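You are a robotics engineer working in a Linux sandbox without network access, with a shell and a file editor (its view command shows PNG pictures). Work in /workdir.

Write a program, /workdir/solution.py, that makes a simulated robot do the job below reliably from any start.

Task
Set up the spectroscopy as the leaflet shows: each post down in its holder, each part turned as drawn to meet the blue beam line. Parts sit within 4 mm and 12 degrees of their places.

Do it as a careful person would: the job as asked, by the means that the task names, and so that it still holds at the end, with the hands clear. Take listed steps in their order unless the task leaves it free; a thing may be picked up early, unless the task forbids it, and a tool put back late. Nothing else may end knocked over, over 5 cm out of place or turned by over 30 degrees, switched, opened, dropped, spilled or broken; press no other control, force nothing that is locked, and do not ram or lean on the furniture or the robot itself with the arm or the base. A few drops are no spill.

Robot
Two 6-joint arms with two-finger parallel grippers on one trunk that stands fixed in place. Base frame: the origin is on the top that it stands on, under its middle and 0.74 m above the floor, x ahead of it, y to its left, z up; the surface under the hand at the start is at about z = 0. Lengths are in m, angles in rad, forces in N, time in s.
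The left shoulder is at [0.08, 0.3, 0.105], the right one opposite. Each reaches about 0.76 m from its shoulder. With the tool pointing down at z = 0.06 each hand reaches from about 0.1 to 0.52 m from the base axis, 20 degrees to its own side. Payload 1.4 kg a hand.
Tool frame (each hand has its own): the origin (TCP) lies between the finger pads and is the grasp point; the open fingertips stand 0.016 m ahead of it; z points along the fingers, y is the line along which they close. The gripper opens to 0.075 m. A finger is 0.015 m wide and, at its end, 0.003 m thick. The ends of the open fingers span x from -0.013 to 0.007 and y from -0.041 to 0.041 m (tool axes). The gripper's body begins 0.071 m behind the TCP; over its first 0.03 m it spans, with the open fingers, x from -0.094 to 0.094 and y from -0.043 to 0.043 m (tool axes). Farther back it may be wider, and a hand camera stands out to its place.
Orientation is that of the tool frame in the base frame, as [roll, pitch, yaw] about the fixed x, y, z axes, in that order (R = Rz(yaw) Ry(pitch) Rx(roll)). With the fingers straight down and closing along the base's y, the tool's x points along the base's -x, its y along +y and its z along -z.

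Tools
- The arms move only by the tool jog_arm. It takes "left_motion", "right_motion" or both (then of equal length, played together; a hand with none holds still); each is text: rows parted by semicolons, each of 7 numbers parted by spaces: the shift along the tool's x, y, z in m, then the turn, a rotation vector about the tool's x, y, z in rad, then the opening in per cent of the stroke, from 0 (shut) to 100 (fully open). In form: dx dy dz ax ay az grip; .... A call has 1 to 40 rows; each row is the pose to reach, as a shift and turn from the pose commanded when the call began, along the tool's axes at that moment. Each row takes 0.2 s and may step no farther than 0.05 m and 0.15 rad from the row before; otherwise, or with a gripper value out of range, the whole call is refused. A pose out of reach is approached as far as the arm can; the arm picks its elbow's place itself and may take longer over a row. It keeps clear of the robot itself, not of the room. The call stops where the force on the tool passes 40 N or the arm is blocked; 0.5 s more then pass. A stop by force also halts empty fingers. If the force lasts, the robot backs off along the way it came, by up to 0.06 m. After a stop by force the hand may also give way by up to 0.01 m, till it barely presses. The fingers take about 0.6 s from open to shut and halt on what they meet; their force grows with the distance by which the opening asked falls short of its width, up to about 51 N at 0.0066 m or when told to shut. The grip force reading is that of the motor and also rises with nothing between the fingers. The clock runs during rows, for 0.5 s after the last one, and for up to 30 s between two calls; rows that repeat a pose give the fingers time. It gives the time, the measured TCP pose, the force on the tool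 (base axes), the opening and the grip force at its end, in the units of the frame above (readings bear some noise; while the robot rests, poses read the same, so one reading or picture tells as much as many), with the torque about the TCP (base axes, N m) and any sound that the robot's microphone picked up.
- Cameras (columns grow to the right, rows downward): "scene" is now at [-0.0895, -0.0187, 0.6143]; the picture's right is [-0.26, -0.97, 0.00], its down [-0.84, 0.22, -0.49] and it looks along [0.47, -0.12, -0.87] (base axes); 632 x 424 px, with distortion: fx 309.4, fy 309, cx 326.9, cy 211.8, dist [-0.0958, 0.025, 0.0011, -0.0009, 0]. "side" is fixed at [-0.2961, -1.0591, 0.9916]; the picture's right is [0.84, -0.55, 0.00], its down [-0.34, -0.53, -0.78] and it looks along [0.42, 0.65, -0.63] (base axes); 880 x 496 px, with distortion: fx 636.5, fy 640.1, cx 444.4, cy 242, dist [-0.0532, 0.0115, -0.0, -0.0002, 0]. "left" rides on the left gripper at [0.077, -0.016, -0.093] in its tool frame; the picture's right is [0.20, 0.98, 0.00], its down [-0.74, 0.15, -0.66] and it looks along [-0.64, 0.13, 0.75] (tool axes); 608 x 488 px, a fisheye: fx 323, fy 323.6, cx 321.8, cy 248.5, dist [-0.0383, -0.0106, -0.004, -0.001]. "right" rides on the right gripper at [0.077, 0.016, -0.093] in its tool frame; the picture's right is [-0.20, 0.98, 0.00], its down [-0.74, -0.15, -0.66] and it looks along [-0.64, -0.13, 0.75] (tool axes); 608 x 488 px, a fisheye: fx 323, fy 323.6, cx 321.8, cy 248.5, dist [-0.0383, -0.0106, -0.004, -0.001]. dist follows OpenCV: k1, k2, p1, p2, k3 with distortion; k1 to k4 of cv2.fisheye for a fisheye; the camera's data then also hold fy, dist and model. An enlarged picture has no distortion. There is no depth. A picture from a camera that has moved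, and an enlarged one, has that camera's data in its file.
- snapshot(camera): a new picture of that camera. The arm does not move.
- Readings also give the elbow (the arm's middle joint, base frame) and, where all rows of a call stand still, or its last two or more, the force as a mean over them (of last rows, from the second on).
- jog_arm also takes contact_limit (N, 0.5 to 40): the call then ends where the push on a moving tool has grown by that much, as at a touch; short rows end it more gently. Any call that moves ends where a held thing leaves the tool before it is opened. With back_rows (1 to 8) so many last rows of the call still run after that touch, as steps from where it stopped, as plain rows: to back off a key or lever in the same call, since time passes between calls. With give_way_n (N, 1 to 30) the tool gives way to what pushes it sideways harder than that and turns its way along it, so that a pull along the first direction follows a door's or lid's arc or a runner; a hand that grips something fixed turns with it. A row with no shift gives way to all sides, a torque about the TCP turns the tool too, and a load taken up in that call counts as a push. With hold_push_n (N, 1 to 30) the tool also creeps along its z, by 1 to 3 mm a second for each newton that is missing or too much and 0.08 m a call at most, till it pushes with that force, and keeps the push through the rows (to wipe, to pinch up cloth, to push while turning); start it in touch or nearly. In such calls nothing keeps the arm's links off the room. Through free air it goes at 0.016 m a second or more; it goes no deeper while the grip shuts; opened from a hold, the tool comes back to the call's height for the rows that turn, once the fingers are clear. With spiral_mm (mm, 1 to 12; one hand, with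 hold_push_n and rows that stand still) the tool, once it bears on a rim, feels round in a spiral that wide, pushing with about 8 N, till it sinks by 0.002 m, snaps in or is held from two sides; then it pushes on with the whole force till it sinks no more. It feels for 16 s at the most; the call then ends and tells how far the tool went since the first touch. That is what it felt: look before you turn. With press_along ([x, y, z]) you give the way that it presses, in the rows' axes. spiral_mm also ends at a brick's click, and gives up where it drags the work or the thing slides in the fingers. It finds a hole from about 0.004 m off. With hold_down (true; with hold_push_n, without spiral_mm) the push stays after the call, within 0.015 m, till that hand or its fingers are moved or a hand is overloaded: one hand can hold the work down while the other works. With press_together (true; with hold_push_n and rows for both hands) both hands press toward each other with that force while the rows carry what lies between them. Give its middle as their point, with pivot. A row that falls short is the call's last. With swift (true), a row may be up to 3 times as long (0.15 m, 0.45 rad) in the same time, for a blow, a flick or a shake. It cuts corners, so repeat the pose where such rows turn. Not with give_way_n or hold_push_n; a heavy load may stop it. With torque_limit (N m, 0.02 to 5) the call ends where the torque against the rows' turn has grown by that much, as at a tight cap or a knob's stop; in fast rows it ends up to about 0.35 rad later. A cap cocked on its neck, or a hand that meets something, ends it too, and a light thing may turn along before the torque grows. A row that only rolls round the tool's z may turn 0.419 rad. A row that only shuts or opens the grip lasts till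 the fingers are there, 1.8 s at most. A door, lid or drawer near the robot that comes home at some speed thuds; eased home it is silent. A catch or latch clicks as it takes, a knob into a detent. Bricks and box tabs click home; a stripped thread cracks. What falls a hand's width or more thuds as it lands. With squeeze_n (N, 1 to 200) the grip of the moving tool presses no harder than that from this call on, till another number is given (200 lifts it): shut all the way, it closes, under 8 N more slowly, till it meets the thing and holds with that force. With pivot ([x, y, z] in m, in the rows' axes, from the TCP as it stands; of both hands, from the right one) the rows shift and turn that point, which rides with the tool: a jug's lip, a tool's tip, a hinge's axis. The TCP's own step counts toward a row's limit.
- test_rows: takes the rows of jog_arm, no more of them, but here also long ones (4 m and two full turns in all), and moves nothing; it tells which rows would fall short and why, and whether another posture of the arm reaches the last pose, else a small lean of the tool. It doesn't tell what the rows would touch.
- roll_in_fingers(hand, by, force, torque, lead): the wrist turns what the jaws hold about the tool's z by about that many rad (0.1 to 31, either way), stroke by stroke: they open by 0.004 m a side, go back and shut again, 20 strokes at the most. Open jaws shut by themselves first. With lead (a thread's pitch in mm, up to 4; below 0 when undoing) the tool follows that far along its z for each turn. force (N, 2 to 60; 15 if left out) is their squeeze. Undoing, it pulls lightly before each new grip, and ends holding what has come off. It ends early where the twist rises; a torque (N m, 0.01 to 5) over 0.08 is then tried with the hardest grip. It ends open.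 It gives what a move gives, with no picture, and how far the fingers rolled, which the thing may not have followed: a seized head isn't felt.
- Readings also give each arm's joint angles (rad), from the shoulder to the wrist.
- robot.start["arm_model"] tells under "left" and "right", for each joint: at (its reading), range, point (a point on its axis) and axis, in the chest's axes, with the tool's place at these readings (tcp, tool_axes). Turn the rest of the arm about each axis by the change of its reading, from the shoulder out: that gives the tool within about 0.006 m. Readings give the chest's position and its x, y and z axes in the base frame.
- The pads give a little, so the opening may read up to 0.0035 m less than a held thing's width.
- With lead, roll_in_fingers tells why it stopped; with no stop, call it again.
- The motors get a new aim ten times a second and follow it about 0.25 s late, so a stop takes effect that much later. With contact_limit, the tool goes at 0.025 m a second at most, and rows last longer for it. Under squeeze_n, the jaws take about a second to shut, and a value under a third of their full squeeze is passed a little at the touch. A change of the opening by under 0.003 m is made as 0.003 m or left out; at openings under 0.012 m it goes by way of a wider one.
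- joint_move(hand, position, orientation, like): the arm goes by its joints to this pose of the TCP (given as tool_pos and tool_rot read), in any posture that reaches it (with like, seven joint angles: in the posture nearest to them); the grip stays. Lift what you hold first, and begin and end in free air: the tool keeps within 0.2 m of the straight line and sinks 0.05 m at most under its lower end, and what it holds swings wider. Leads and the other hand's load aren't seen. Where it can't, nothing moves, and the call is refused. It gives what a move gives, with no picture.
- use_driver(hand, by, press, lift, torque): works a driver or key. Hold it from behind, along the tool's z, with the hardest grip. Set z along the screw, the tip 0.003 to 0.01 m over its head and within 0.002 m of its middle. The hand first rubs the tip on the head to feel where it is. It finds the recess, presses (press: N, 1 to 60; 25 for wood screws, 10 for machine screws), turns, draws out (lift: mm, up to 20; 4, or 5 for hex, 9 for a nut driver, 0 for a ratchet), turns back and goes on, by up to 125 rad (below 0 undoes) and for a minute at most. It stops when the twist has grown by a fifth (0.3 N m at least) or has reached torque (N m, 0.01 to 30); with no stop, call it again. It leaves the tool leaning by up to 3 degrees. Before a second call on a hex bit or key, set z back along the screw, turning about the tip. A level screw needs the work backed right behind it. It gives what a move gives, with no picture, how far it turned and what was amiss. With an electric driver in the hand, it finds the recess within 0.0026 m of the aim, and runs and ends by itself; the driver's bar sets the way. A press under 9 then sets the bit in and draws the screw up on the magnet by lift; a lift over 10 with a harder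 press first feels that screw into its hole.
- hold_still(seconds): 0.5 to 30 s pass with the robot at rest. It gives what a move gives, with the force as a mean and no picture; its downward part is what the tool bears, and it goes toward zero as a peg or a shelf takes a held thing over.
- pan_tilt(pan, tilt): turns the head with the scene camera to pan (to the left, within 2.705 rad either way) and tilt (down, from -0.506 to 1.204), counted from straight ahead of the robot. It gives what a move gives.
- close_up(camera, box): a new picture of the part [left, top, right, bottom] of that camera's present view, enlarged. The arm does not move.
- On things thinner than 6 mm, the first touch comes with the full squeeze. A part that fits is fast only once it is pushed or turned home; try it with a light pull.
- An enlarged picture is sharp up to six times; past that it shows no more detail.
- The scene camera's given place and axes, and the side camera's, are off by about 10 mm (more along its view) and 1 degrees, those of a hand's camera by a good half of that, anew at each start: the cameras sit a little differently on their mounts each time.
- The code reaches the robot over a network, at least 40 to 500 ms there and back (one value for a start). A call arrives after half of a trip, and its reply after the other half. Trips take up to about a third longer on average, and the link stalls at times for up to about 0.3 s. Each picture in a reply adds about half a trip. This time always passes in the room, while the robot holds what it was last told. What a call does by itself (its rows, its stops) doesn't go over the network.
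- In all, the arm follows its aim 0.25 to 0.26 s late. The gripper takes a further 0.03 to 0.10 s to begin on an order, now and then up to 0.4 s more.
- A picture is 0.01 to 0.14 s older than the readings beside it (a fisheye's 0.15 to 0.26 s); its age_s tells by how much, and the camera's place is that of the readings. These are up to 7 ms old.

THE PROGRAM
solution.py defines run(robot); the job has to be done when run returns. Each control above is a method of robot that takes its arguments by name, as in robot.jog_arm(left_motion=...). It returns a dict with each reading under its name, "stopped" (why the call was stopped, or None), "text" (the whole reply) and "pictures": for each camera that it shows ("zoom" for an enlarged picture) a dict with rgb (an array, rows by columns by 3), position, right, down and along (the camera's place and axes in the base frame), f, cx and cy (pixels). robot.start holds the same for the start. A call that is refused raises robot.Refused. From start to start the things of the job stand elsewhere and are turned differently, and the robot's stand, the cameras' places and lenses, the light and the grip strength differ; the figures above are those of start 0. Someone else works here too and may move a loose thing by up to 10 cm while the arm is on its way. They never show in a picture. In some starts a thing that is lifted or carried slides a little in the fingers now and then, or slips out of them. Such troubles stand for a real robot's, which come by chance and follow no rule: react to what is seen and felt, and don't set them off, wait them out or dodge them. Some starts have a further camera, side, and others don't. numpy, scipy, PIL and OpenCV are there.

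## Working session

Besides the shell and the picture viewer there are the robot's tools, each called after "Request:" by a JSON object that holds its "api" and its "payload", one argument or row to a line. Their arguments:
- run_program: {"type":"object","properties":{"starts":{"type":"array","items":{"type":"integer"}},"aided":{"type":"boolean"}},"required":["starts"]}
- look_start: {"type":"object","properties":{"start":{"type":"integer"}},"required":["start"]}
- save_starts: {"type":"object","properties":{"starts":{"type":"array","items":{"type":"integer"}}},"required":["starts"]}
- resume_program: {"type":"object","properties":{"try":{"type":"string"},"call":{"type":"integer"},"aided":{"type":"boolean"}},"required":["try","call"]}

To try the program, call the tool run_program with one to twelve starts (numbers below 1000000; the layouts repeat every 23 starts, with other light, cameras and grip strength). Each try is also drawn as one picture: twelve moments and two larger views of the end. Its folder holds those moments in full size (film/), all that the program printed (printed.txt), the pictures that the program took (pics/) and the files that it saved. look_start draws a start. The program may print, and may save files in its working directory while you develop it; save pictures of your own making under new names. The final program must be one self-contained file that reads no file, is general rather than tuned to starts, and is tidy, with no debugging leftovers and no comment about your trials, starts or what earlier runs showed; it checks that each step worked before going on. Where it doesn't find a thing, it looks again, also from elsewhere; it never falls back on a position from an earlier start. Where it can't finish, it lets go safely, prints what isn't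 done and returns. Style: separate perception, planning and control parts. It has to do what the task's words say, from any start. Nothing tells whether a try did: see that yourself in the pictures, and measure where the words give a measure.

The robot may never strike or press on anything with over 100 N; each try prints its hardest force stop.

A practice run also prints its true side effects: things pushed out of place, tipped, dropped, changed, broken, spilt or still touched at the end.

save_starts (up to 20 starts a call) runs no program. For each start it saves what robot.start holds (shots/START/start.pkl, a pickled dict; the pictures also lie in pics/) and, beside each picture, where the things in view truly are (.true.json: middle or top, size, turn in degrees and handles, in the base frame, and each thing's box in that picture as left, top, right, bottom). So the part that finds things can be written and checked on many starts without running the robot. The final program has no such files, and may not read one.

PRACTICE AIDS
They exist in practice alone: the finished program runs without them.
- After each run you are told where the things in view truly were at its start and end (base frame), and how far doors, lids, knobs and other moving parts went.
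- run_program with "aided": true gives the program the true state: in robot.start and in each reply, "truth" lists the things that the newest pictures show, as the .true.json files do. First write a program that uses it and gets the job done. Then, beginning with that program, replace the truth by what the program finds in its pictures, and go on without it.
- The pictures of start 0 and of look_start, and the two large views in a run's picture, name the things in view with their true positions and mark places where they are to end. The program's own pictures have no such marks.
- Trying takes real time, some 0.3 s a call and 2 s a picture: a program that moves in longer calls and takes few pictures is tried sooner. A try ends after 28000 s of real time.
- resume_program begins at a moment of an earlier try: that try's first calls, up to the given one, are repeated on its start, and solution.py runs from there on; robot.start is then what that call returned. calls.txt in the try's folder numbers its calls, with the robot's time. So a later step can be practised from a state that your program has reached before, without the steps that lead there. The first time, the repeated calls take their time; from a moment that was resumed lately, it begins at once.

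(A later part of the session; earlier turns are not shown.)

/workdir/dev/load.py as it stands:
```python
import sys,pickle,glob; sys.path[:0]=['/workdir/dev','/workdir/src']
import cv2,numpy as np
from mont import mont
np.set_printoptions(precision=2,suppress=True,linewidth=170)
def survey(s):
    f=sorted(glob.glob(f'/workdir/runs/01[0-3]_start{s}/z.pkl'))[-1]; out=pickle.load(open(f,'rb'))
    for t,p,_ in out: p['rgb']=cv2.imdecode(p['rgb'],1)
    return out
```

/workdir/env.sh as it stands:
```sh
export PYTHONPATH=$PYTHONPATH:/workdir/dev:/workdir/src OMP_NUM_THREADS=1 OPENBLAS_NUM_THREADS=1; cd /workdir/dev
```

```bash
cd /workdir; cp built_034.py solution.py; grep -n "INJECT\|slid\|PLAN cube\|PRINT\|closed cube\|update cube \|line \|review cube \|inhand" runs/043_start142/log.txt | awk '/PLAN cube [0-9i]/{f=1} f' | cut -c1-190 | head -170
```

```text
495:[ 700  798] PLAN cube 5.8 L w20/36/36 lean 14/14 goal
499:[ 706  809]   line 0 [ 61 -26   0   0   0   0   0   0   0   0   0   0]
501:[ 706  809]   update cube 0.56 sight 0.99 [0. 0. 0.] [ 0.2 -0.  -0. ] at [166.6 115.9   9. ] v059_cube
504:[ 710  814]   line 0 [ 64 -27   0   0   0   0   0   0   0   0   0   0]
506:[ 710  814]   update cube 0.57 sight 0.99 [0. 0. 0.] [-0.9 -0.2  0.2] at [166.6 115.9   9. ] v060_cube
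511:[ 715  824]  closed cube width 19.4 of 20.0 [ 0.2 -0.3  0.3] [ 0.  -0.2  0.1]
513:[ 719  827]   inhand 0.51 0.51 [-0.5  0.3 -1. ] [ 0.2 -0.3  0. ] v061_held
515:[ 721  830] INJECT 11 askew
518:[ 722  831] PRINT the cube slipped out of the fingers
547:[ 757  867] PLAN cube 21.1 L w20/36/36 lean 15/15 table, L w20/36/36 lean 30/59 goal
563:[ 778  900]   inhand 0.54 0.54 [ 1.  -0.1  1.3] [0.2 0.  0.2] v064_held
565:[ 785  908]   inhand 0.57 0.57 [-0.6  0.1  0.7] [-0.2 -0.1 -0.2] v065_held
567:[ 788  911]   inhand 0.57 0.57 [ 0.3  0.1 -0.2] [0.  0.  0.1] v066_held
594:[ 816  953]   inhand 0.54 0.54 [-0.  -0.2  1.4] [ 0.  -0.1  0.6] v070_held
597:[ 822  960] INJECT 13 True
600:[ 825  962] slid 0.1 0.025 [ 0.1 -0.  12.   0.   0.  -0. ]
601:[ 825  962] PRINT the cell slid in the fingers
603:[ 833  970]   inhand 0.25 0.25 [-2.   1.   0.2] [-0.  -0.2 -0.1] v071_held
605:[ 837  973]   inhand 0.28 0.28 [-0.2  0.2  0.2] [ 0.  -0.1 -0.3] v072_held
635:[ 865 1015]   inhand 0.54 0.54 [-0.4 -0.1 -1.1] [-0.   0.1  0.3] v076_held
638:[ 872 1022]   inhand 0.56 0.56 [ 0.2  0.2 -0.3] [ 0.1 -0.  -0.4] v077_held
642:[ 875 1026]   inhand 0.54 0.54 [-0.3 -0.1  0.1] [ 0.  -0.3  0.2] v079_held
655:[ 890 1040] PLAN cube 21.3 L w20/36/36 lean 15/15 table, L w20/36/36 lean 30/59 goal
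658:[ 897 1053]   line 0 [ 12   0 -26 -25   0   0   0   0   0   0 -26 -27]
660:[ 897 1053]   update cube 0.47 sight 1.00 [0. 0. 0.] [ 0.6  0.6 -0. ] at [149.8  64.7  10.1] v082_cube
663:[ 900 1058]   line 0 [ 12   0 -26 -27   0   0   0   0   0   0 -27 -28]
665:[ 900 1058]   update cube 0.52 sight 1.00 [0. 0. 0.] [-0.1 -0.1  0.5] at [149.8  64.7  10.1] v083_cube
670:[ 905 1067]  closed cube width 19.7 of 20.0 [-0.4 -0.3 -0.1] [0.1 0.1 0.1]
672:[ 909 1070]   inhand 0.60 0.60 [-0.2  0.1  0.1] [-0.1  0.1  0.2] v084_held
674:[ 915 1076]   inhand 0.64 0.64 [-0.1 -0.   0.1] [-0.1  0.  -0. ] v085_held
676:[ 918 1079]   inhand 0.58 0.58 [-0.1  0.   0.1] [0.3 0.1 0. ] v086_held
688:[ 933 1098]   line 0 [ 12   0 -28 -27   0   0   0   0   0   0 -25 -27]
690:[ 934 1098]   update cube 0.60 sight 1.00 [ 1.1 -0.6 -0.1] [ 1.  -0.  -0.7] at [201.1 -70.6   9.9] v087_cube
691:[ 934 1098] PLAN cube 14.8 L w20/36/36 lean 30/59 goal
694:[ 938 1104]   line 0 [ 12   0 -25 -27   0   0   0   0   0   0   0   0]
696:[ 938 1104]   update cube 0.69 sight 0.96 [ 0.1 -0.2  0.5] [-0.1  0.4  0.1] at [201.3 -70.8  10.4] v088_cube
699:[ 942 1109]   line 0 [ 12   0 -27 -26   0   0   0   0   0   0   0   0]
701:[ 942 1109]   update cube 0.70 sight 0.97 [0.2 0.1 0.5] [-0.4  0.1  0.1] at [201.5 -70.7  10.9] v089_cube
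708:[ 948 1122]  closed cube width 19.7 of 20.0 [-0.   0.6  1.5] [ 0.1 -0.   0.2]
710:[ 951 1125] INJECT 16 False
713:[ 954 1127] slid 0.6976394054282219 0.0197 [-0.1 -0.1  0.2 -3.9  4.  22.9]
714:[ 954 1127] PRINT the cube slid in the fingers
715:[ 955 1127] PLAN cube 13.1 L w20/0/36 lean 29/60 goal
719:[ 966 1139]   inhand 0.45 0.45 [ 1.  -0.3 -0.5] [-0.   0.3 -0.1] v090_held
720:[ 966 1139]   update cube table 0.00 sight 0.00 [ 0.1 -0.1  0.7] [-0.1 -0.2  0. ] at [401.3 177.1  60.7] v091_cubetable
723:[ 970 1143]   inhand 0.00 0.00 [-1.   0.3  0.5] [ 0.  -0.3  0.1] v092_held
724:[ 970 1143]   update cube table 0.00 sight 0.00 [ 0.1 -0.1  0.7] [-0.1 -0.2  0. ] at [401.3 177.1  60.7] v093_cubetable
734:[ 987 1159]   inhand 0.00 0.00 [-1.   0.3  0.5] [ 0.  -0.3  0.1] v094_held
735:[ 987 1159]   update cube table 0.00 sight 0.00 [ 0.1 -0.1  0.7] [-0.1 -0.2  0. ] at [401.3 177.1  60.7] v095_cubetable
745:[1003 1176]   inhand 0.00 0.00 [-1.   0.3  0.5] [ 0.  -0.3  0.1] v096_held
746:[1003 1176]   update cube table 0.00 sight 0.00 [ 0.1 -0.1  0.7] [-0.1 -0.2  0. ] at [401.3 177.1  60.7] v097_cubetable
752:[1011 1184]   inhand 0.00 0.00 [-1.   0.3  0.5] [ 0.  -0.3  0.1] v098_held
753:[1011 1184]   update cube table 0.00 sight 0.00 [ 0.1 -0.1  0.7] [-0.1 -0.2  0. ] at [401.3 177.1  60.7] v099_cubetable
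764:[1025 1198]   line 0 [12  0  0  0  0  0  0  0  0  0  0  0]
765:[1025 1198]   update cube 0.00 sight 0.00 [0. 0. 0.] [0. 0. 0.] at [401.3 177.2 100.8] v100_cube
766:[1025 1198] PRINT the cube is not where it was
774:[1040 1219]   review cube 0.19 w2.6 [-0.   0.3 -0.5] [-1.4  0.2  0.6]
838:[1124 1313] PLAN cube 25.3 L w20/28/36 lean 29/59 goal
843:[1133 1328]   line 0 [ 12   0 -27 -26   0   0   0   0   0   0   0   0]
844:[1133 1328]   update cube 0.46 sight 0.66 [-1.2  3.3 -0.2] [-1.8 -3.5 -0.3] at [246.2 375.8  30.5] v101_cube
848:[1137 1335]   line 0 [ 12   0 -27 -28   0   0   0   0   0   0   0   0]
849:[1137 1335]   update cube 0.46 sight 0.79 [ 0.4  0.4 -1.4] [0.3 0.3 0.2] at [246.6 376.3  29.1] v102_cube
851:[1137 1335] PRINT the arm would come too near the robot at the cube
852:[1138 1335] PLAN cube 25.1 L w20/36/36 lean 18/15 table, L w20/36/36 lean 30/59 goal
858:[1146 1348]   line 4 [-13 -26 -24 -24   0   0   0   0   0   0   0   0]
859:[1146 1348]   update cube 0.29 sight 0.67 [ 1.  -2.4 -1.2] [11.  -3.7  0.2] at [247.8 373.9  27.9] v103_cube
860:[1146 1348] PRINT the cube lies differently than planned for
861:[1147 1348] PLAN cube 30.5 L w20/36/36 lean 35/45 table, R w20/28/36 lean 30/60 goal
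862:[1154 1348] PLAN cube 29.9 L w20/36/36 lean 5/10 table, R w20/36/36 lean 49/40 table, R w20/36/36 lean 34/55 goal
865:[1161 1362]   line 0 [ 12   0   0   0   0   0   0   0   0   0 -25 -26]
866:[1161 1362]   update cube 0.39 sight 0.64 [-0.  -4.7 -3. ] [ 1.9  0.  -1.1] at [247.8 369.2  24.8] v104_cube
867:[1161 1362] PRINT there is no room for the fingers at the cube
868:[1166 1362] PLAN cube 29.3 L w20/28/36 lean 33/45 table, R w20/28/36 lean 30/60 goal
872:[1171 1371]   line 0 [ 12   0   0   0   0   0   0   0   0   0 -24 -25]
873:[1171 1371]   update cube 0.43 sight 0.88 [-0.   3.1  6.1] [9.8 8.8 2.3] at [247.7 372.2  31. ] v105_cube
874:[1171 1371] PRINT the cube lies differently than planned for
875:[1175 1371] PLAN cube 27.3 L w20/36/36 lean 29/40 table, R w20/36/36 lean 34/55 goal
879:[1180 1379]   line 0 [ 12   0   0   0   0   0 -26 -25   0   0 -25 -25]
880:[1180 1379]   update cube 0.32 sight 0.55 [ -0.    5.8 -13.3] [-5.5  5.5  0.5] at [247.7 378.   17.6] v106_cube
881:[1180 1379] PRINT the cube lies differently than planned for
882:[1183 1379] PLAN cube inf 
890:[1199 1403]   review cube 0.18 w1.8 [-0.7  1.1  0.4] [ 6.7 -1.8 -0.8]
957:[1289 1514] PLAN cube 22.2 R w20/28/36 lean 57/50 goal
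962:[1298 1529]   line 0 [12  0  0  0  0  0  0  0  0  0  0  0]
963:[1299 1529]   update cube 0.31 sight 1.00 [-12.8  34.6  -5.1] [ 31.7  40.6 -37. ] at [ -41.3 -327.1    9.1] v107_cube
964:[1299 1529] PRINT the cube lies differently than planned for
965:[1300 1529] PLAN cube 18.3 R w20/36/36 lean 29/40 table, L w20/36/36 lean 10/9 goal
970:[1307 1542]   line 0 [12  0  0  0  0  0  0  0  0  0  0  0]
971:[1308 1542]   update cube 0.43 sight 0.98 [ -4.9 -32.9   2.4] [ 22.  -84.4 -46.9] at [ -46.2 -360.    11.5] v108_cube
972:[1308 1542] PRINT the cube lies differently than planned for
973:[1310 1542] PLAN cube 25.7 R w20/36/36 lean 37/35 table, R w20/36/36 lean 34/55 goal
975:[1315 1549]   line 0 [ 12   0   0   0   0   0 -27 -25   0   0   0   0]
977:[1315 1549]   update cube 0.43 sight 0.95 [0. 0. 0.] [-0.1 -0.   0.2] at [ -46.2 -360.    11.5] v109_cube
980:[1318 1554]   line 0 [ 12   0   0   0   0   0 -26 -25   0   0   0   0]
982:[1318 1554]   update cube 0.45 sight 0.95 [0. 0. 0.] [-0.  -0.6  0.3] at [ -46.2 -360.    11.5] v110_cube
986:[1322 1562]  closed cube width 0.0 of 20.0 [-10.8   1.4   0.4] [-0.2  2.3 -1.4]
989:[1324 1567] PRINT the fingers did not close on the cube as they should
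990:[1326 1567] PLAN cube 27.6 R w20/36/36 lean 37/35 table, R w20/36/36 lean 34/55 goal
992:[1329 1571]   line 0 [ 12   0   0   0   0   0 -26 -25   0   0   0   0]
994:[1329 1571]   update cube 0.45 sight 0.96 [0. 0. 0.] [-0.5 -0.6  0.5] at [ -46.2 -360.    11.5] v111_cube
997:[1333 1577]   line 0 [ 12   0   0   0   0   0 -26 -26   0   0   0   0]
999:[1333 1577]   update cube 0.45 sight 0.95 [0. 0. 0.] [ 0.2 -0.9 -0.1] at [ -46.2 -360.    11.5] v112_cube
1003:[1337 1585]  closed cube width 0.0 of 20.0 [-11.5   0.5   1.1] [-0.2  2.3 -1.7]
1006:[1339 1589] PRINT the fingers did not close on the cube as they should
1007:[1340 1589] PLAN cube 29.6 R w20/36/36 lean 37/35 table, R w20/36/36 lean 34/55 goal
1009:[1343 1594]   line 0 [ 12   0   0   0   0   0 -25 -25   0   0   0   0]
1011:[1343 1594]   update cube 0.43 sight 0.95 [0. 0. 0.] [-0.8 -1.5  0.8] at [ -46.2 -360.    11.5] v113_cube
1014:[1347 1599]   line 0 [ 12   0   0   0   0   0 -25 -26   0   0   0   0]
1016:[1347 1599]   update cube 0.45 sight 0.96 [0. 0. 0.] [ 0.5 -1.1 -0.5] at [ -46.2 -360.    11.5] v114_cube
1020:[1351 1608]  closed cube width 0.0 of 20.0 [-11.8   0.1   0.9] [-0.3  2.3 -1.6]
1023:[1353 1613] PRINT the fingers did not close on the cube as they should
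1024:[1354 1613] PLAN cube 33.0 R w20/36/36 lean 38/35 table, R w20/36/36 lean 34/55 goal
1026:[1357 1617]   line 0 [ 12   0   0   0   0   0 -26 -25   0   0   0   0]
1028:[1357 1617]   update cube 0.42 sight 0.96 [0. 0. 0.] [-0.7 -1.7 -0.1] at [ -46.2 -360.    11.5] v115_cube
1031:[1360 1622]   line 0 [ 12   0   0   0   0   0 -26 -25   0   0   0   0]
1033:[1360 1622]   update cube 0.45 sight 0.97 [0. 0. 0.] [ 0.4 -1.  -0.1] at [ -46.2 -360.    11.5] v116_cube
1037:[1364 1630]  closed cube width 0.0 of 20.0 [-8.4  1.6 -0.7] [-0.   1.9 -1.1]
1040:[1366 1635] PRINT the fingers did not close on the cube as they should
1041:[1367 1635] PLAN cube 35.0 R w20/36/36 lean 39/35 table, R w20/36/36 lean 34/55 goal
1043:[1370 1638]   line 0 [ 12   0   0   0   0   0 -25 -26   0   0   0   0]
1045:[1370 1638]   update cube 0.42 sight 0.97 [0. 0. 0.] [-0.8 -0.2  0.4] at [ -46.2 -360.    11.5] v117_cube
1046:[1370 1638] PRINT there is no room for the fingers at the cube
1052:[1382 1659]   review cube 0.00 w0.0 [0. 0. 0.] [0. 0. 0.]
1231:[1616 1972]   inhand 0.50 0.50 [-0.3  0.3 -0.8] [ 0.1 -0.  -0.1] v120_held
1235:[1624 1980]   inhand 0.60 0.60 [ 0.4 -0.  -0.5] [-0.2  0.1  0. ] v121_held
1238:[1628 1984]   inhand 0.58 0.58 [-0. -0. -0.] [-0.  -0.1  0. ] v122_held
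1265:[1661 2021]   inhand 0.72 0.72 [ 0.1  0.6 -0.9] [-0.4  0.1  0.1] v126_held
1268:[1670 2028]   inhand 0.63 0.63 [ 0.  -0.   0.4] [-0.1 -0.1 -0.1] v127_held
1271:[1674 2031]   inhand 0.65 0.65 [ 0.3 -0.1 -1. ] [-0.1 -0.1  0.1] v128_held
1298:[1709 2070]   inhand 0.65 0.65 [-1.2  0.  -0.7] [ 0.6 -0.   0.3] v132_held
1302:[1723 2083] INJECT 19 False
1305:[1727 2085] slid 0.5980584073273199 0.0336 [ 0.2 -0.4 -0.3  5.8 -0.4  4.8]
1306:[1727 2085] PRINT the collimator slid in the fingers
1310:[1731 2088]   inhand 0.59 0.59 [ 0.1 -0.  -0.2] [-0.  -0.1  0. ] v133_held
1313:[1736 2091]   inhand 0.59 0.59 [ 0.1  0.  -0.1] [-0.1  0.  -0. ] v134_held
1343:[1775 2138]   inhand 0.79 0.79 [-0.4 -0.2 -0.2] [0.2 0.3 0.1] v138_held
1347:[1796 2154]   inhand 0.81 0.81 [0.1 0.  0. ] [-0.  -0.2 -0.1] v139_held
1349:[1801 2157]   inhand 0.82 0.82 [ 0.1  0.  -0.1] [-0.1 -0.  -0. ] v140_held
1375:[1831 2197]   inhand 0.72 0.72 [-0.1  0.4 -0.3] [ 0.   0.2 -0.4] v144_held
1378:[1839 2204]   inhand 0.63 0.63 [-0.  -0.1 -0.1] [-0.1  0.  -0. ] v145_held
1382:[1845 2207]   inhand 0.65 0.65 [ 0.  0. -0.] [-0.1 -0.2  0.1] v147_held
1404:[1877 2243]   review cube table 0.30 w3.2 [-0.   0.   0.4] [-0.2 -0.2  0.7]
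1422:[1893 2262] PLAN cube inf 
1423:[1893 2262] PLAN cube inf 
1429:[1910 2288]   review cube 0.30 w1.9 [-2.9 -0.6  3.4] [5.9 3.4 1.8]
1430:[1910 2288]   line 0 [ 12   0   0   0   0   0 -55 -51   0   0   0   0]
1431:[1911 2288] PLAN cube inf 
1432:[1912 2288] PLAN cube inf 
1433:[1916 2288] PLAN cube inf 
1438:[1935 2316]   review cube 0.32 w1.6 [-0.1  2.  -5.5] [ 6.6 -1.7  0.4]
1439:[1935 2316]   line 0 [ 12   0   0   0   0   0 -53 -50   0   0   0   0]
1734:[2436 2696] PLAN cube inf 
1735:[2441 2696] PLAN cube inf 
1746:[2470 2749]   review cube table 0.31 w3.4 [ 0.3 -0.3  0.1] [-0.  -0.2  0.4]
1764:[2484 2768] PLAN cube inf 
1765:[2485 2768] PLAN cube inf 
1772:[2502 2797]   review cube 0.24 w2.1 [ 6.3  3.5 -2.6] [-1.2 -0.1 -0.1]
1803:[2537 2836] PLAN cube inf 
1804:[2538 2836] PLAN cube inf 
1805:[2544 2836] PLAN cube inf 
1810:[2565 2870]   review cube 0.34 w2.1 [ 1.4 -3.3  0.1] [ 3.9 -1.6  0.2]
1811:[2565 2870]   line 0 [ 12   0   0   0   0   0 -53 -54   0   0   0   0]
1892:[2642 2970] PLAN cube inf 
1893:[2654 2970] PLAN cube inf 
1912:[2700 3039]   review cube table 0.28 w3.1 [-0.1 -0.2 -0.3] [ 0.1 -0.2  0.4]
1930:[2716 3063]   line 0 [12  0  0  0  0  0  0  0  0  0  0  0]
1931:[2716 3063]   review cube 0.00 w0.0 [0. 0. 0.] [0. 0. 0.]
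1938:[2728 3080]   review cube 0.20 w0.6 [ 155.3 -204.5   95.8] [101.2   1.9  16.8]
1941:[2733 3090] PRINT Not done: cube
```

```bash
cd /workdir; grep -n "INJECT\|slid\|PLAN cube\|PRINT\|closed cube\|update cube \|line \|review cube \|inhand\|down to\|!!" runs/043_start176/log.txt | awk '/PLAN cube [0-9i]/{f=1} f' | cut -c1-170 | head -190
```

```text
622:[ 842  981] PLAN cube 9.6 R w20/36/36 lean 15/15 table, L w20/36/36 lean 15/14 goal
625:[ 847  990]   line 0 [ 67 -26   0   0   0   0   0   0   0   0   0   0]
627:[ 847  990]   update cube 0.51 sight 1.00 [ 0.3  0.1 -0.4] [0.4 0.  0.1] at [455.7 -91.8   9.8] v079_cube
630:[ 850  995]   line 0 [ 65 -25   0   0   0   0   0   0   0   0   0   0]
632:[ 850  995]   update cube 0.62 sight 1.00 [ 0.1 -0.1 -0.9] [ 0.4  0.7 -0.4] at [455.9 -91.9   8.9] v080_cube
639:[ 858 1008]  closed cube width 19.6 of 20.0 [-0.2 -0.9 -0.2] [-0.   0.1 -0.1]
641:[ 861 1011]   inhand 0.55 0.55 [ 0.2 -0.2 -0.2] [ 0.2  0.2 -0. ] v081_held
644:[ 869 1019] INJECT 15 askew
647:[ 872 1021] slid 0.5 0.0196 [  -2.9    0.    -1.3   -0.  -800.    -0. ]
648:[ 872 1021] PRINT the cube slid in the fingers
649:[ 872 1021] PLAN cube inf 
650:[ 873 1021] PLAN cube inf 
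653:[ 886 1032]   inhand 0.07 0.67 SLID [2.6 0.1 1.8] [-0.3 46.  -0.3] v082_held
654:[ 886 1032] PRINT the arm can't follow the line
657:[ 898 1044]   inhand 0.56 0.56 [ 0.2 -0.1 -0.2] [ 0.2  0.1 -0. ] v083_held
659:[ 902 1048]   inhand 0.63 0.63 [-0.   0.1 -0. ] [-0.1 -0.1 -0. ] v084_held
666:[ 913 1061]  down to -2.5 [1.5 0.8 2.8] [ 0.1 -0.5  0.2] F [-2.2  0.  -0.4]
668:[ 914 1063]  down to -2.5 [0.8 1.1 2.1] [ 0.3 -0.3  0.1] F [-3.3 -1.1 -1.5]
672:[ 918 1068]   line 0 [ 65 -28   0   0   0   0   0   0   0   0   0   0]
674:[ 918 1068]   update cube 0.51 sight 1.00 [ 0.1  0.6 -0.3] [0.9 2.1 0.5] at [455.5 -91.3   9.8] v085_cube
675:[ 921 1068] PLAN cube 9.5 R w20/36/36 lean 11/10 table, L w20/36/36 lean 15/14 goal
678:[ 925 1074]   line 0 [ 67 -26   0   0   0   0   0   0   0   0   0   0]
680:[ 925 1074]   update cube 0.52 sight 1.00 [-0.   0.5 -0.6] [0.  0.2 0.1] at [455.5 -90.8   9.2] v086_cube
683:[ 928 1080]   line 0 [ 64 -27   0   0   0   0 -27 -25   0   0   0   0]
685:[ 928 1080]   update cube 0.49 sight 1.00 [-0.1  0.  -0.8] [ 0.1  0.1 -0. ] at [455.4 -90.8   8.4] v087_cube
689:[ 932 1086]  closed cube width 19.7 of 20.0 [0.5 0.2 1. ] [-0.1 -0.3 -0.1]
691:[ 935 1089] INJECT 16 False
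694:[ 938 1091] slid 0.5979271186945757 0.0197 [ 0.7 -0.5 -1.6 44.3 -3.8  9.7]
695:[ 938 1091] PRINT the cube slid in the fingers
696:[ 939 1091] PLAN cube 9.8 R w20/0/36 lean 11/10 table, L w20/36/36 lean 15/14 goal
697:[ 943 1096]    mv r 30 d 242.5 err [254.1  85.9 105.4] [  7.   -4.8 -70.5] F [0.5 0.3 1. ] w 0.0  !! stopped in row 9 (right hand): the held thing left the tool; the 
700:[ 943 1098] PRINT the cube slipped out of the fingers
723:[ 977 1134] PLAN cube 6.7 R w20/36/36 lean 20/20 goal
727:[ 983 1144]   line 2 [-13  -8   0   0   0   0   0   0 -26 -26   0   0]
729:[ 983 1144]   update cube 0.52 sight 1.00 [ 0.7 -0.1  0. ] [-0.2  0.1 -0.9] at [ 481.1 -137.4   10.1] v088_cube
730:[ 983 1144] PRINT the cube lies differently than planned for
731:[ 989 1144] PLAN cube 24.5 R w20/36/36 lean 10/10 table, R w20/36/36 lean 30/59 goal
746:[1007 1172]   inhand 0.59 0.59 [-0.5  0.1  0.3] [ 0.1 -0.   0.1] v091_held
748:[1014 1178]   inhand 0.52 0.52 [-0.5  0.1  0.5] [ 0.  -0.3  0. ] v092_held
750:[1018 1182]   inhand 0.56 0.56 [ 0.8 -0.4  1.3] [-0.2  0.3  0. ] v093_held
756:[1027 1193]  down to -2.5 [ 0.5 -1.1  0.4] [-0.  -0.5 -0. ] F [-0.9  0.6  1.5]
758:[1029 1195]  down to -2.5 [ 0.1 -0.3  0.2] [ 0.1 -0.2  0.3] F [ 0.8 -0.6  2.8]
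785:[1059 1239]   inhand 0.47 0.47 [-0.5  0.2  0.5] [ 0.  -0.  -0.1] v097_held
788:[1067 1246]   inhand 0.38 0.38 [-0.3 -0.3  0.4] [-0.  -0.5  0.1] v098_held
792:[1071 1249]   inhand 0.31 0.31 [ 0.3 -0.1 -0.4] [0.2 0.2 0.5] v100_held
798:[1081 1259]  down to -1.5 [-0.4 -0.2  1.5] [-0.1 -0.3  0.3] F [ 0.4 -1.1  0.5]
800:[1083 1261]  down to -2.5 [-0.4 -0.5  1. ] [-0.1 -0.4 -0.1] F [ 0.1 -0.7  1.2]
806:[1092 1266] PLAN cube 22.9 R w20/36/36 lean 10/10 table, R w20/36/36 lean 30/59 goal
809:[1100 1280]   line 0 [ 12   0   0   0 -26 -24   0   0   0   0 -26 -26]
811:[1100 1280]   update cube 0.50 sight 1.00 [-0.1  0.   0. ] [-0.5  0.1  0.1] at [ 481.  -137.3   10.2] v103_cube
814:[1103 1285]   line 0 [ 12   0   0   0 -27 -25   0   0   0   0 -25 -25]
816:[1103 1285]   update cube 0.47 sight 1.00 [ 0.  -0.2 -0.2] [-0.6  0.  -0.4] at [ 481.  -137.5    9.9] v104_cube
823:[1111 1298]  closed cube width 19.6 of 20.0 [0.3 0.  1.2] [ 0.1 -0.   0.1]
825:[1115 1300]   inhand 0.50 0.61 SLID [ 1.6  0.4 -4.1] [-0.2 -6.9  0.4] v105_held
828:[1124 1309] INJECT 19 False
831:[1127 1310] slid 0.6749796728045756 0.0196 [ -1.9  -0.3   3.3   5.  156.7  12.1]
832:[1127 1310] PRINT the cube slid in the fingers
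833:[1130 1310] PLAN cube 19.5 R w20/0/36 lean 3/12 table, R w20/36/36 lean 34/54 goal
836:[1145 1326]   inhand 0.69 0.69 [-0.2 -0.1  0.2] [-0.   0.1 -0.1] v106_held
838:[1149 1330]   inhand 0.57 0.57 [-0.  -0.1  0. ] [ 0.3 -0.1  0. ] v107_held
841:[1154 1335]  down to -2.5 [1.8 0.3 0.8] [ 0.1 -0.3 -0.2] F [0.8 0.9 2.8]
843:[1156 1336]  down to -2.5 [1.8 0.4 0.8] [ 0.3 -0.4  0.4] F [0.7 1.4 2.7]
847:[1160 1342]   line 0 [ 12   0   0   0 -26 -25   0   0   0   0 -28 -31]
849:[1160 1342]   update cube 0.68 sight 1.00 [ 3.   0.  -0.1] [-1.1  0.8  1.1] at [ 203.  -270.     9.9] v108_cube
850:[1163 1342] PLAN cube 14.6 R w20/36/36 lean 38/50 table, L w20/36/36 lean 15/14 goal
853:[1168 1350]   line 0 [ 12   0   0   0 -47 -30   0   0   0   0   0   0]
855:[1168 1350]   update cube 0.54 sight 0.96 [-0.4  1.2 -0.3] [-0.2  0.3 -0.2] at [ 202.6 -268.8    9.6] v109_cube
858:[1171 1356]   line 0 [ 12   0   0   0 -44 -38   0   0   0   0   0   0]
860:[1171 1356]   update cube 0.46 sight 0.97 [-1.5  0.  -0.2] [-0.   0.6 -0.1] at [ 201.1 -268.8    9.4] v110_cube
865:[1177 1365]  closed cube width 19.7 of 20.0 [-0.1 -0.5  1.1] [-0.1  0.2 -0.1]
866:[1179 1366]    mv r 13 d 29.4 err [-0.2  0.2 -2.1] [-0.1  0.   0. ] F [ 0.9 -1.9 -0.1] w 7.5  !! stopped in row 8 (right hand): the held thing left the tool; the comm
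869:[1180 1368] PRINT the cube slipped out of the fingers
892:[1219 1409] PLAN cube 6.4 R w20/36/36 lean 24/25 goal
896:[1226 1422]   line 2 [-16 -25   0   0   0   0   0   0 -27 -26   0   0]
898:[1226 1422]   update cube 0.56 sight 1.00 [ 0.5 -0.2  0. ] [-0.4  0.5 -0.4] at [ 200.4 -271.1   10.2] v111_cube
899:[1226 1422] PRINT the cube lies differently than planned for
900:[1228 1422] PLAN cube 16.0 R w20/36/36 lean 29/59 goal
902:[1233 1430]   line 0 [ 12   0   0   0 -27 -24   0   0   0   0   0   0]
904:[1233 1430]   update cube 0.59 sight 0.97 [-0.3  0.2 -0.4] [0.7 0.3 0.7] at [ 200.  -271.     9.8] v112_cube
907:[1236 1435]   line 0 [ 12   0   0   0 -26 -25   0   0   0   0   0   0]
909:[1236 1435]   update cube 0.63 sight 0.97 [0. 0. 0.] [-0.3  0.1  0.5] at [ 200.  -271.     9.8] v113_cube
913:[1240 1442]  closed cube width 19.7 of 20.0 [-0.4  0.2  0.4] [ 0.1  0.  -0.3]
915:[1244 1445]   inhand 0.68 0.68 [-0.4  0.   0.3] [-0.  -1.5 -0. ] v114_held
919:[1253 1453]   inhand 0.15 0.43 SLID [2.5 0.  1.1] [ 0.2 -8.9 -0.1] v115_held
920:[1253 1453]   update cube table 0.00 sight 0.00 [ 0.1 -0.1 -0.3] [-0.2 -0.1  0. ] at [380.5  21.8  60.7] v116_cubetable
923:[1257 1456]   inhand 0.00 0.00 [-0. -0. -0.] [-0.  0. -0.] v117_held
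924:[1257 1456]   update cube table 0.00 sight 0.00 [ 0.1 -0.1 -0.3] [-0.2 -0.1  0. ] at [380.5  21.8  60.7] v118_cubetable
931:[1270 1470]  down to -3.1 [0.8 0.7 2.4] [ 0.4 -0.2 -0.2] F [-0.3 -0.3 -0.6]
934:[1275 1473]   inhand 0.00 0.00 [-0. -0. -0.] [-0.  0. -0.] v119_held
935:[1275 1473]   update cube table 0.00 sight 0.00 [ 0.1 -0.1 -0.3] [-0.2 -0.1  0. ] at [380.5  21.8  60.7] v120_cubetable
942:[1287 1486]  down to -3.1 [-1.2  0.3  0.9] [ 0.3 -0.3  0.3] F [0.3 0.3 1.2]
944:[1290 1488]  down to -2.5 [-1.4  0.4  0.8] [ 0.5 -0.4  0.1] F [-1.3 -0.6  0.1]
949:[1298 1493]   line 0 [12  0  0  0  0  0  0  0  0  0  0  0]
950:[1298 1493]   update cube 0.52 sight 0.17 [0.6 1.6 3.8] [-9.7  7.2 -0.2] at [381.1  23.2 104.6] v121_cube
958:[1311 1510]   review cube 0.31 w2.7 [ 0.3 -1.3 -2. ] [ 33.6  15.4 175. ]
959:[1311 1510]   line 1 [-64 150 -26 -25   0   0 -55 -49   0   0   0   0]
960:[1311 1510] PLAN cube 6.1 L w20/36/36 lean 10/24 goal
964:[1318 1523]   line 0 [ 74 -25   0   0   0   0   0   0 -26 -23   0   0]
965:[1318 1523]   update cube 0.55 sight 0.76 [ 0.2 -0.   0. ] [0.2 0.2 0.5] at [381.6  21.9 102.6] v122_cube
969:[1321 1528]   line 0 [ 73 -26   0   0   0   0   0   0 -25 -25   0   0]
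970:[1321 1528]   update cube 0.56 sight 0.76 [ 0.  -0.  -0.1] [0.1 0.1 0.3] at [381.6  21.9 102.6] v123_cube
978:[1330 1543]  closed cube width 19.5 of 20.0 [ 0.3 -0.1  0.1] [ 0.1 -0.1  0.1]
981:[1335 1546] INJECT 22 True
984:[1338 1548] slid 0.1 0.0195 [ 2.2  0.2 11.8 -0.  -0.  -0. ]
986:[1340 1552]  down to -2.5 [-1.3  0.2 -0.6] [ 0.2 -0.  -0.1] F [ 2.3 -2.2  0.8]
990:[1343 1558] PRINT the cube slid in the fingers
991:[1344 1558] PLAN cube 6.4 L w20/36/36 lean 15/29 goal
994:[1346 1561]   line 0 [12  0  0  0  0  0  0  0  0  0  0  0]
995:[1346 1561]   update cube 0.08 sight 0.82 [ 1.   1.1 -0. ] [-1.3  0.7  0.6] at [382.6  23.  102.5] v124_cube
996:[1346 1561] PRINT the cube is not where it was
1004:[1359 1580]   review cube 0.16 w3.0 [-0.8 -2.1  2.5] [ -21.7  -17.6 -105.8]
1131:[1525 1793] PLAN cube 21.3 R w20/36/36 lean 16/15 table, R w20/36/36 lean 30/60 goal
1138:[1538 1817]   line 0 [12  0  0  0  0  0  0  0  0  0  0  0]
1139:[1538 1817]   update cube 0.02 sight 0.54 [-0.7 -1.  -2.5] [ 0.7  0.2 -0.5] at [215.5 206.9  26.3] v125_cube
1140:[1538 1817] PRINT the cube is not where it was
1149:[1555 1842]   review cube 0.19 w2.1 [-0.4 -3.3 -1.9] [10.3 -1.9  1.2]
1342:[1810 2171] PLAN cube inf 
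1350:[1824 2194]   review cube 0.21 w1.4 [3.2 0.3 1.6] [-0.2  0.7 -1.6]
1382:[1865 2238] PLAN cube inf 
1383:[1870 2238] PLAN cube inf 
1403:[1904 2286]   inhand 0.39 0.39 [ 0.  -0.2 -0.4] [ 0.2 -0.1  0.3] v128_held
1406:[1911 2291]   inhand 0.32 0.32 [ 0.2 -0.  -0.3] [-0.2 -0.1  0.1] v129_held
1409:[1915 2294]   inhand 0.31 0.31 [-0.1  0.   0. ] [-0. -0.  0.] v130_held
1415:[1927 2306]  down to 20.0 [-0.2  0.2 20. ] [ 0.1 -0.1 -0.3] F [-0.2 -0.1 -0.8]
1417:[1931 2309]  down to -2.5 [ 0.1  0.5 -0.1] [-0.  -0.4 -0.4] F [-0.6 -0.9  1.2]
1423:[1940 2314] PLAN cube 27.3 L w20/28/36 lean 9/15 table, L w20/36/36 lean 30/59 goal
1427:[1946 2325]   line 0 [ 12   0 -25 -25   0   0   0   0   0   0 -22 -26]
1428:[1946 2325]   update cube 0.31 sight 0.73 [ 3.8  3.1 -4.4] [-1.1  1.5  1.6] at [368.3 -26.7  20.7] v132_cube
1429:[1946 2325] PRINT there is no room for the fingers at the cube
1430:[1951 2325] PLAN cube 36.6 L w20/28/36 lean 9/15 table, L w20/36/36 lean 30/59 goal
1433:[1955 2332]   line 0 [ 12   0 -24 -25   0   0   0   0   0   0   0   0]
1434:[1955 2332]   update cube 0.22 sight 0.38 [ 0.3 -0.6 -1.6] [ 0.6  1.6 -0.4] at [368.6 -27.3  19.1] v133_cube
1435:[1955 2332] PRINT there is no room for the fingers at the cube
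1443:[1969 2353]   review cube 0.26 w1.1 [-1.1  1.1 -0.4] [ 1.7  1.3 -0.9]
1444:[1969 2353]   line 0 [ 12   0 -55 -60   0   0   0   0   0   0   0   0]
1527:[2067 2490]   inhand 0.69 0.69 [-0.4 -0.4 -0. ] [0.4 0.6 0. ] v136_held
1530:[2075 2497]   inhand 0.59 0.59 [-0.   0.1 -0.1] [-0.1  0.   0. ] v137_held
1533:[2078 2500]   inhand 0.58 0.58 [-0.1 -0.  -0. ] [-0.1 -0.1 -0. ] v138_held
1540:[2091 2514]  down to 20.0 [-0.5  0.1 20.9] [-0.1 -0.   0.1] F [-0.9 -1.  -0.5]
1542:[2095 2516]  down to -2.5 [-0.3 -0.2 -0.8] [ 0.  -0.   0.1] F [-0.3 -1.1 -0.6]
1574:[2135 2576]   inhand 0.63 0.63 [-1.2 -0.3 -1.4] [ 0.5  0.4 -0.1] v142_held
1579:[2148 2591] INJECT 25 False
1582:[2151 2593] slid 0.5861814639361912 0.0113 [ -2.8   0.3   0.5  -5.  -63.2  -0.3]
1583:[2151 2593] PRINT the collimator slid in the fingers
1587:[2154 2596]   inhand 0.58 0.58 [ 0. -0.  0.] [-0.1 -0.   0.1] v143_held
1590:[2157 2599]   inhand 0.60 0.60 [-0.1  0.   0.1] [ 0.  0. -0.] v144_held
1598:[2169 2615]  down to 26.5 [-0.6 -1.6 28. ] [-0.5  0.1  0.1] F [-0.6 -0.6  0.2]
1607:[2180 2624]   inhand 0.64 0.64 [ 0.   0.1 -0.1] [ 0. -0. -0.] v145_held
1613:[2189 2635]  down to 26.5 [-1.1  1.8 28. ] [-0.  -0.1  0.1] F [ 0.3 -0.7  1.5]
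1620:[2198 2642]   inhand 0.61 0.61 [ 0.  -0.1  0.1] [-0.1  0.1  0.1] v146_held
1625:[2206 2652]  down to 26.5 [ 1.  -0.3 27.5] [-0.2 -0.3  0.2] F [ 0.6  0.9 -0.6]
1629:[2215 2658]  down to -2.5 [-0.7  0.3 -2. ] [ 0.2  0.5 -0. ] F [-0.6  0.  -0.8]
1631:[2218 2660]  down to -5.5 [-0.4  1.4 -2.9] [ 0.4  0.3 -0.3] F [-1.9  1.5  1.5]
1652:[2239 2688]   inhand 0.73 0.73 [0.3 0.1 0.3] [-0.1  0.3 -0.2] v150_held
1657:[2253 2701]   inhand 0.67 0.67 [-0.  -0.1  0. ] [ 0.1 -0.4  0.2] v151_held
1661:[2257 2704]   inhand 0.70 0.70 [ 0.1  0.  -0.1] [ 0.  -0.  -0.1] v153_held
1668:[2272 2716]  down to -1.0 [-0.2 -0.5  1. ] [-0.  -0.2  0.2] F [ 0.   0.2 -1.4]
1670:[2275 2718]  down to -2.5 [-0.1 -0.  -0.5] [-0.2 -0.2  0.1] F [-0.4  0.9 -1.7]
1702:[2313 2772]   inhand 0.55 0.55 [ 0.5 -0.1 -0.4] [0.7 0.1 0.3] v158_held
1705:[2320 2778]   inhand 0.61 0.61 [ 0.1 -0.  -0. ] [-0.1 -0.3 -0.2] v159_held
1708:[2324 2781]   inhand 0.61 0.61 [-0.1 -0.   0. ] [0.1 0.  0.1] v160_held
1715:[2337 2796]  down to 20.0 [ 0.1 -0.  22.2] [ 0.2 -0.3  0.2] F [ 0.5  0.3 -0.7]
1717:[2342 2798]  down to -2.5 [-0.2  0.5  1.4] [ 0.1 -0.4  0.1] F [-0.7 -0.8 -0.7]
1739:[2364 2831] INJECT 28 False
1742:[2367 2832] slid 0.6412239434082178 0.0144 [-0.   0.1 -0.6  1.8 -1.7 -0.8]
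1743:[2367 2832] PRINT the waveplate slid in the fingers
1747:[2374 2840]   inhand 0.51 0.51 [3.2 0.2 0.8] [-0.6  1.2 -0.1] v164_held
1750:[2378 2843]   inhand 0.52 0.52 [ 0.1  0.  -0.2] [ 0.  -0.  -0.1] v165_held
1757:[2390 2857]  down to 20.0 [ 0.7 -0.2 21.2] [-0.1  0.   0.2] F [ 1.7 -0.3 -0.2]
1759:[2394 2860]  down to -2.5 [ 0.2 -0.3  0.2] [-0.3 -0.1  0.3] F [ 0.4 -0.1  1.9]
1776:[2413 2888]   review cube table 0.27 w2.5 [ 0.1 -0.1 -0.4] [-0.2 -0.1 -1.2]
1792:[2428 2906]   line 0 [ 12   0 -49 -52   0   0   0   0   0   0   0   0]
1793:[2428 2906]   review cube 0.17 w0.7 [0. 0. 0.] [0. 0. 0.]
1801:[2442 2927]   review cube 0.22 w1.0 [-0.2 -1.9  1.1] [-2.8 -3.5  1.8]
1802:[2442 2927]   line 0 [ 12   0   0   0 -27 -27 -26 -26   0   0   0   0]
1803:[2442 2927]   review cube 0.16 w2.5 [ 1.3 -1.1  0.9] [-0.4  1.5 -1.7]
1821:[2464 2958]   inhand 0.58 0.58 [-0.6 -0.   0.7] [ 0.4 -0.5 -0.3] v169_held
1824:[2470 2964]   inhand 0.59 0.59 [ 0.1 -0.  -0. ] [ 0.1 -0.   0. ] v170_held
1827:[2474 2968]   inhand 0.60 0.60 [-0.1 -0.   0. ] [0. 0. 0.] v171_held
1833:[2484 2980]  down to 20.0 [-0.8  0.3 22.7] [ 0.3 -0.1 -0.1] F [-0.4 -0.9 -0.4]
1835:[2488 2983]  down to -2.5 [-0.7  0.7  0.9] [0.2 0.  0.1] F [ 1.3  1.  -1. ]
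1841:[2504 2988] PLAN cube 25.5 R w20/28/36 lean 27/59 goal
1842:[2515 2988] PLAN cube 25.5 R w20/28/36 lean 27/59 goal
1847:[2528 3018]   line 0 [ 12   0   0   0   0   0 -27 -26   0   0   0   0]
1848:[2529 3018]   update cube 0.32 sight 0.52 [-5.4 -5.1  5.1] [ 0.9 -2.1  2.7] at [215.5 202.4  35.8] v173_cube
1852:[2533 3024]   line 0 [ 12   0   0   0   0   0 -27 -29   0   0   0   0]
1853:[2533 3024]   update cube 0.39 sight 0.67 [-0.2 -1.3 -3.4] [-8.5  0.6  0.8] at [215.3 201.2  32.4] v174_cube
1860:[2541 3038]  closed cube width 0.0 of 20.0 [ 0.5 -2.5 -1. ] [-0.6 -0.4  0.1]
1863:[2542 3042] PRINT the fingers did not close on the cube as they should
1864:[2555 3042] PLAN cube 24.1 R w20/28/36 lean 25/59 goal
```

```bash
cd /workdir; . ./env.sh; sed -n 716,776p ../runs/043_start142/log.txt | cut -c1-170; PAD=3 python vw.py 043_start142 89 90 92 94 98 100 101 109 82
```

```text
[ 962 1136]    mv l 30 d 361.7 err [-0.6  1.   0.4] [-0.6  0.2 -0.2] F [-1.4 -0.4 -1.7] w 19.7   
[ 965 1139]    mv l 15 d 89.1 err [-0.3  0.1 -0. ] [-0.5  0.3  0.1] F [0.5 0.1 0.5] w 19.7   
[ 966 1139]   dots [ 0.2 -0.  -1. ] [-0.1  0.2  0. ]
[ 966 1139]   inhand 0.45 0.45 [ 1.  -0.3 -0.5] [-0.   0.3 -0.1] v090_held
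[ 966 1139]   update cube table 0.00 sight 0.00 [ 0.1 -0.1  0.7] [-0.1 -0.2  0. ] at [401.3 177.1  60.7] v091_cubetable
[ 969 1143]    mv l 12 d 20.0 err [ 0.4 -0.8 -1.1] [ 0.2  0.2 -0.1] F [ 0.3 -0.3 -0.4] w 19.7   
[ 970 1143]   dots [-0.2 -0.5 -0.1] [-0.   0.1 -0.2]
[ 970 1143]   inhand 0.00 0.00 [-1.   0.3  0.5] [ 0.  -0.3  0.1] v092_held
[ 970 1143]   update cube table 0.00 sight 0.00 [ 0.1 -0.1  0.7] [-0.1 -0.2  0. ] at [401.3 177.1  60.7] v093_cubetable
[ 972 1145]    mv l 8 d 1.7 err [ 0.  -1.   1.3] [-0.2 -0.4  0.1] F [-0.7  0.1 -0.6] w 19.7   
[ 974 1148]    mv l 8 d 1.7 err [-1.   1.3 -1.9] [ 0.1  0.4 -0.2] F [ 1.1 -1.1 -0.4] w 19.7   
[ 976 1150]    mv l 8 d 2.5 err [ 0.3  0.6 -1.2] [0.1 0.1 0.4] F [0.  0.  0.6] w 19.7   
[ 977 1152]    mv l 8 d 1.4 err [0.2 0.  1.9] [-0.1 -0.4 -0. ] F [ 0.   0.  -0.5] w 19.7   
[ 979 1154]    mv l 8 d 2.0 err [ 0.2  0.1 -1.1] [-0.1  0.1  0. ] F [1.1 0.  1.1] w 19.7   
[ 982 1157]    mv l 10 d 10.1 err [ 2.  -0.5  6.8] [-0.3 -1.   0.1] F [-0.9 -0.4  0.5] w 19.7   
[ 982 1157]  down to -3.1 [ 2.7 -0.8  3.5] [-0.3 -1.   0.1] F [-0.9 -0.4  0.5]
[ 985 1159]    mv l 10 d 11.2 err [ 1.  -0.9 -0.3] [ 0.   0.1 -0.1] F [-0.5  0.4 -1.2] w 19.7   
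[ 986 1159]   dots [0.1 1.1 0.3] [ 0.1 -0.   0.3]
[ 987 1159]   inhand 0.00 0.00 [-1.   0.3  0.5] [ 0.  -0.3  0.1] v094_held
[ 987 1159]   update cube table 0.00 sight 0.00 [ 0.1 -0.1  0.7] [-0.1 -0.2  0. ] at [401.3 177.1  60.7] v095_cubetable
[ 989 1162]    mv l 8 d 1.1 err [-0.9 -0.1  1.9] [-0.1 -0.4 -0.1] F [ 0.3  0.5 -0.8] w 19.7   
[ 991 1164]    mv l 8 d 2.1 err [-1.6  1.5 -3.1] [0.3 0.7 0.2] F [-0.5  0.2 -0.3] w 19.7   
[ 993 1166]    mv l 8 d 3.8 err [ 0.  -0.6 -1.8] [ 0.1  0.2 -0.1] F [-1.1  1.1 -1.5] w 19.7   
[ 995 1168]    mv l 8 d 1.9 err [0.2 0.2 3.8] [-0.3 -0.6  0.1] F [-0.5  0.6  0.8] w 19.7   
[ 997 1171]    mv l 8 d 3.8 err [-0.1 -0.4 -2.3] [0.3 0.5 0.1] F [ 1.4 -0.1  0.5] w 19.7   
[1000 1173]    mv l 10 d 8.8 err [ 2.7 -1.1  7.3] [-0.8 -1.2 -0.4] F [-0.5  0.1  1.2] w 19.7   
[1000 1173]  down to -3.1 [ 1.8 -1.9  3.9] [-0.9 -1.1 -0.4] F [-0.5  0.1  1.2]
[1002 1176]    mv l 10 d 11.8 err [ 1.1 -0.4  2.7] [-0.4 -0.6 -0.4] F [ 0.6 -0.8  1.3] w 19.7   
[1003 1176]   dots [-0.1 -1.4 -0.5] [-0.   0.1 -0.2]
[1003 1176]   inhand 0.00 0.00 [-1.   0.3  0.5] [ 0.  -0.3  0.1] v096_held
[1003 1176]   update cube table 0.00 sight 0.00 [ 0.1 -0.1  0.7] [-0.1 -0.2  0. ] at [401.3 177.1  60.7] v097_cubetable
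[1005 1179]    mv l 9 d 3.1 err [-0.4 -0.2 -0.3] [ 0.1 -0.1  0.3] F [ 0.1 -0.5 -0.3] w 19.7   
[1008 1181]    mv l 10 d 10.9 err [ 2.7 -0.8  6.5] [-0.6 -1.2  0.1] F [ 0.1 -0.5  0.6] w 19.7   
[1008 1181]  down to -3.1 [ 5.3 -1.1  3.2] [-0.6 -1.2  0.1] F [ 0.1 -0.5  0.6]
[1010 1184]    mv l 11 d 12.3 err [-1.1  1.  -2.7] [ 0.4  0.6 -0.1] F [-0.6  1.1  0.1] w 19.7   
[1011 1184]   dots [-0.3  1.2  0.3] [-0.1  0.   0.1]
[1011 1184]   inhand 0.00 0.00 [-1.   0.3  0.5] [ 0.  -0.3  0.1] v098_held
[1011 1184]   update cube table 0.00 sight 0.00 [ 0.1 -0.1  0.7] [-0.1 -0.2  0. ] at [401.3 177.1  60.7] v099_cubetable
[1013 1187]    mv l 8 d 3.6 err [ 0.8 -0.4  1.6] [-0.3 -0.1 -0.1] F [-0.2  0.4 -1.3] w 19.7   
[1015 1189]    mv l 8 d 1.8 err [ 0.1 -0.4  0.2] [ 0.1 -0.1  0.1] F [ 1.  -0.8  0.3] w 19.7   
[1018 1191]    mv l 10 d 11.3 err [0.8 0.5 2.5] [-0.  -0.3 -0.1] F [0.  0.  0.9] w 19.7   
[1018 1191]  down to -3.1 [-2.5  0.2 -0.6] [-0.1 -0.3 -0.1] F [0.  0.  0.9]
[1020 1193]    mv l 6 d 0.6 err [ 0.2 -0.2  1.6] [-0.4 -0.4  0. ] F [-0.2  0.5  0. ] w 19.7   
[1020 1193]  down to -2.5 [-3.  -0.6 -1. ] [-0.4 -0.4  0.1] F [-0.2  0.5  0. ]
[1021 1194]    mv l 1 d 1.7 err [0.3 0.6 0.5] [-0.2 -0.   0. ] F [ 0.3 -1.1 -0.8] w 19.7   
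[1022 1195]    mv l 2 d 0.0 err [0.2 0.4 0.5] [-0.3 -0.   0.2] F [ 0.4 -0.9 -0.3] w 31.7   
[1024 1198]    mv l 14 d 38.4 err [ 2.3 -1.2  4.6] [-0.7 -0.8 -0.1] F [-1.1 -0.4 -0.2] w 31.7   
[1025 1198]   dots [0.1 0.  0.1] [ 0.1 -0.1  0. ]
[1025 1198]   line 0 [12  0  0  0  0  0  0  0  0  0  0  0]
[1025 1198]   update cube 0.00 sight 0.00 [0. 0. 0.] [0. 0. 0.] at [401.3 177.2 100.8] v100_cube
[1025 1198] PRINT the cube is not where it was
[1028 1206]    mv l 29 d 103.7 err [-1.   2.  -4.3] [0.5 0.7 0.3] F [-0.3  0.4  0.9] w 31.7   
[1029 1206]   dots [-0.3  0.3  1.1] [ 0.2  0.2 -0. ]
[1031 1210]    mv l 16 d 96.6 err [ 0.2 -1.1  1.2] [-0.  -0.4 -0.3] F [-0.1 -0.5 -1.3] w 31.7   
[1032 1210]   dots [-1.3  0.3  0. ] [-0.3  0.2  0.1]
[1036 1216]    mv l 30 d 11.1 err [ 0.4 -0.1 -3. ] [-0.3  0.6 -0.2] F [-1.   1.6 -1.1] w 31.7   
[1037 1219]    mv l 11 d 18.7 err [-0.  -0.2  0.2] [-0.1 -0.1  0. ] F [0.1 0.  0.4] w 31.7   
[1039 1219]   dots [-0.2  0.   0.5] [-0.2  0.1  0. ]
[1040 1219]   review cube 0.19 w2.6 [-0.   0.3 -0.5] [-1.4  0.2  0.6]
[1044 1228]    mv l 30 d 261.1 err [-2.7 -0.5  1.9] [-0.2 -0.3 -0.3] F [1.3 1.2 0.4] w 31.7   
[1045 1228]    mv l 1 d 6.5 err [-2.4  0.8  1.6] [-0.1 -0.3 -0.3] F [ 0.3 -1.5 -0.3] w 31.7   
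```

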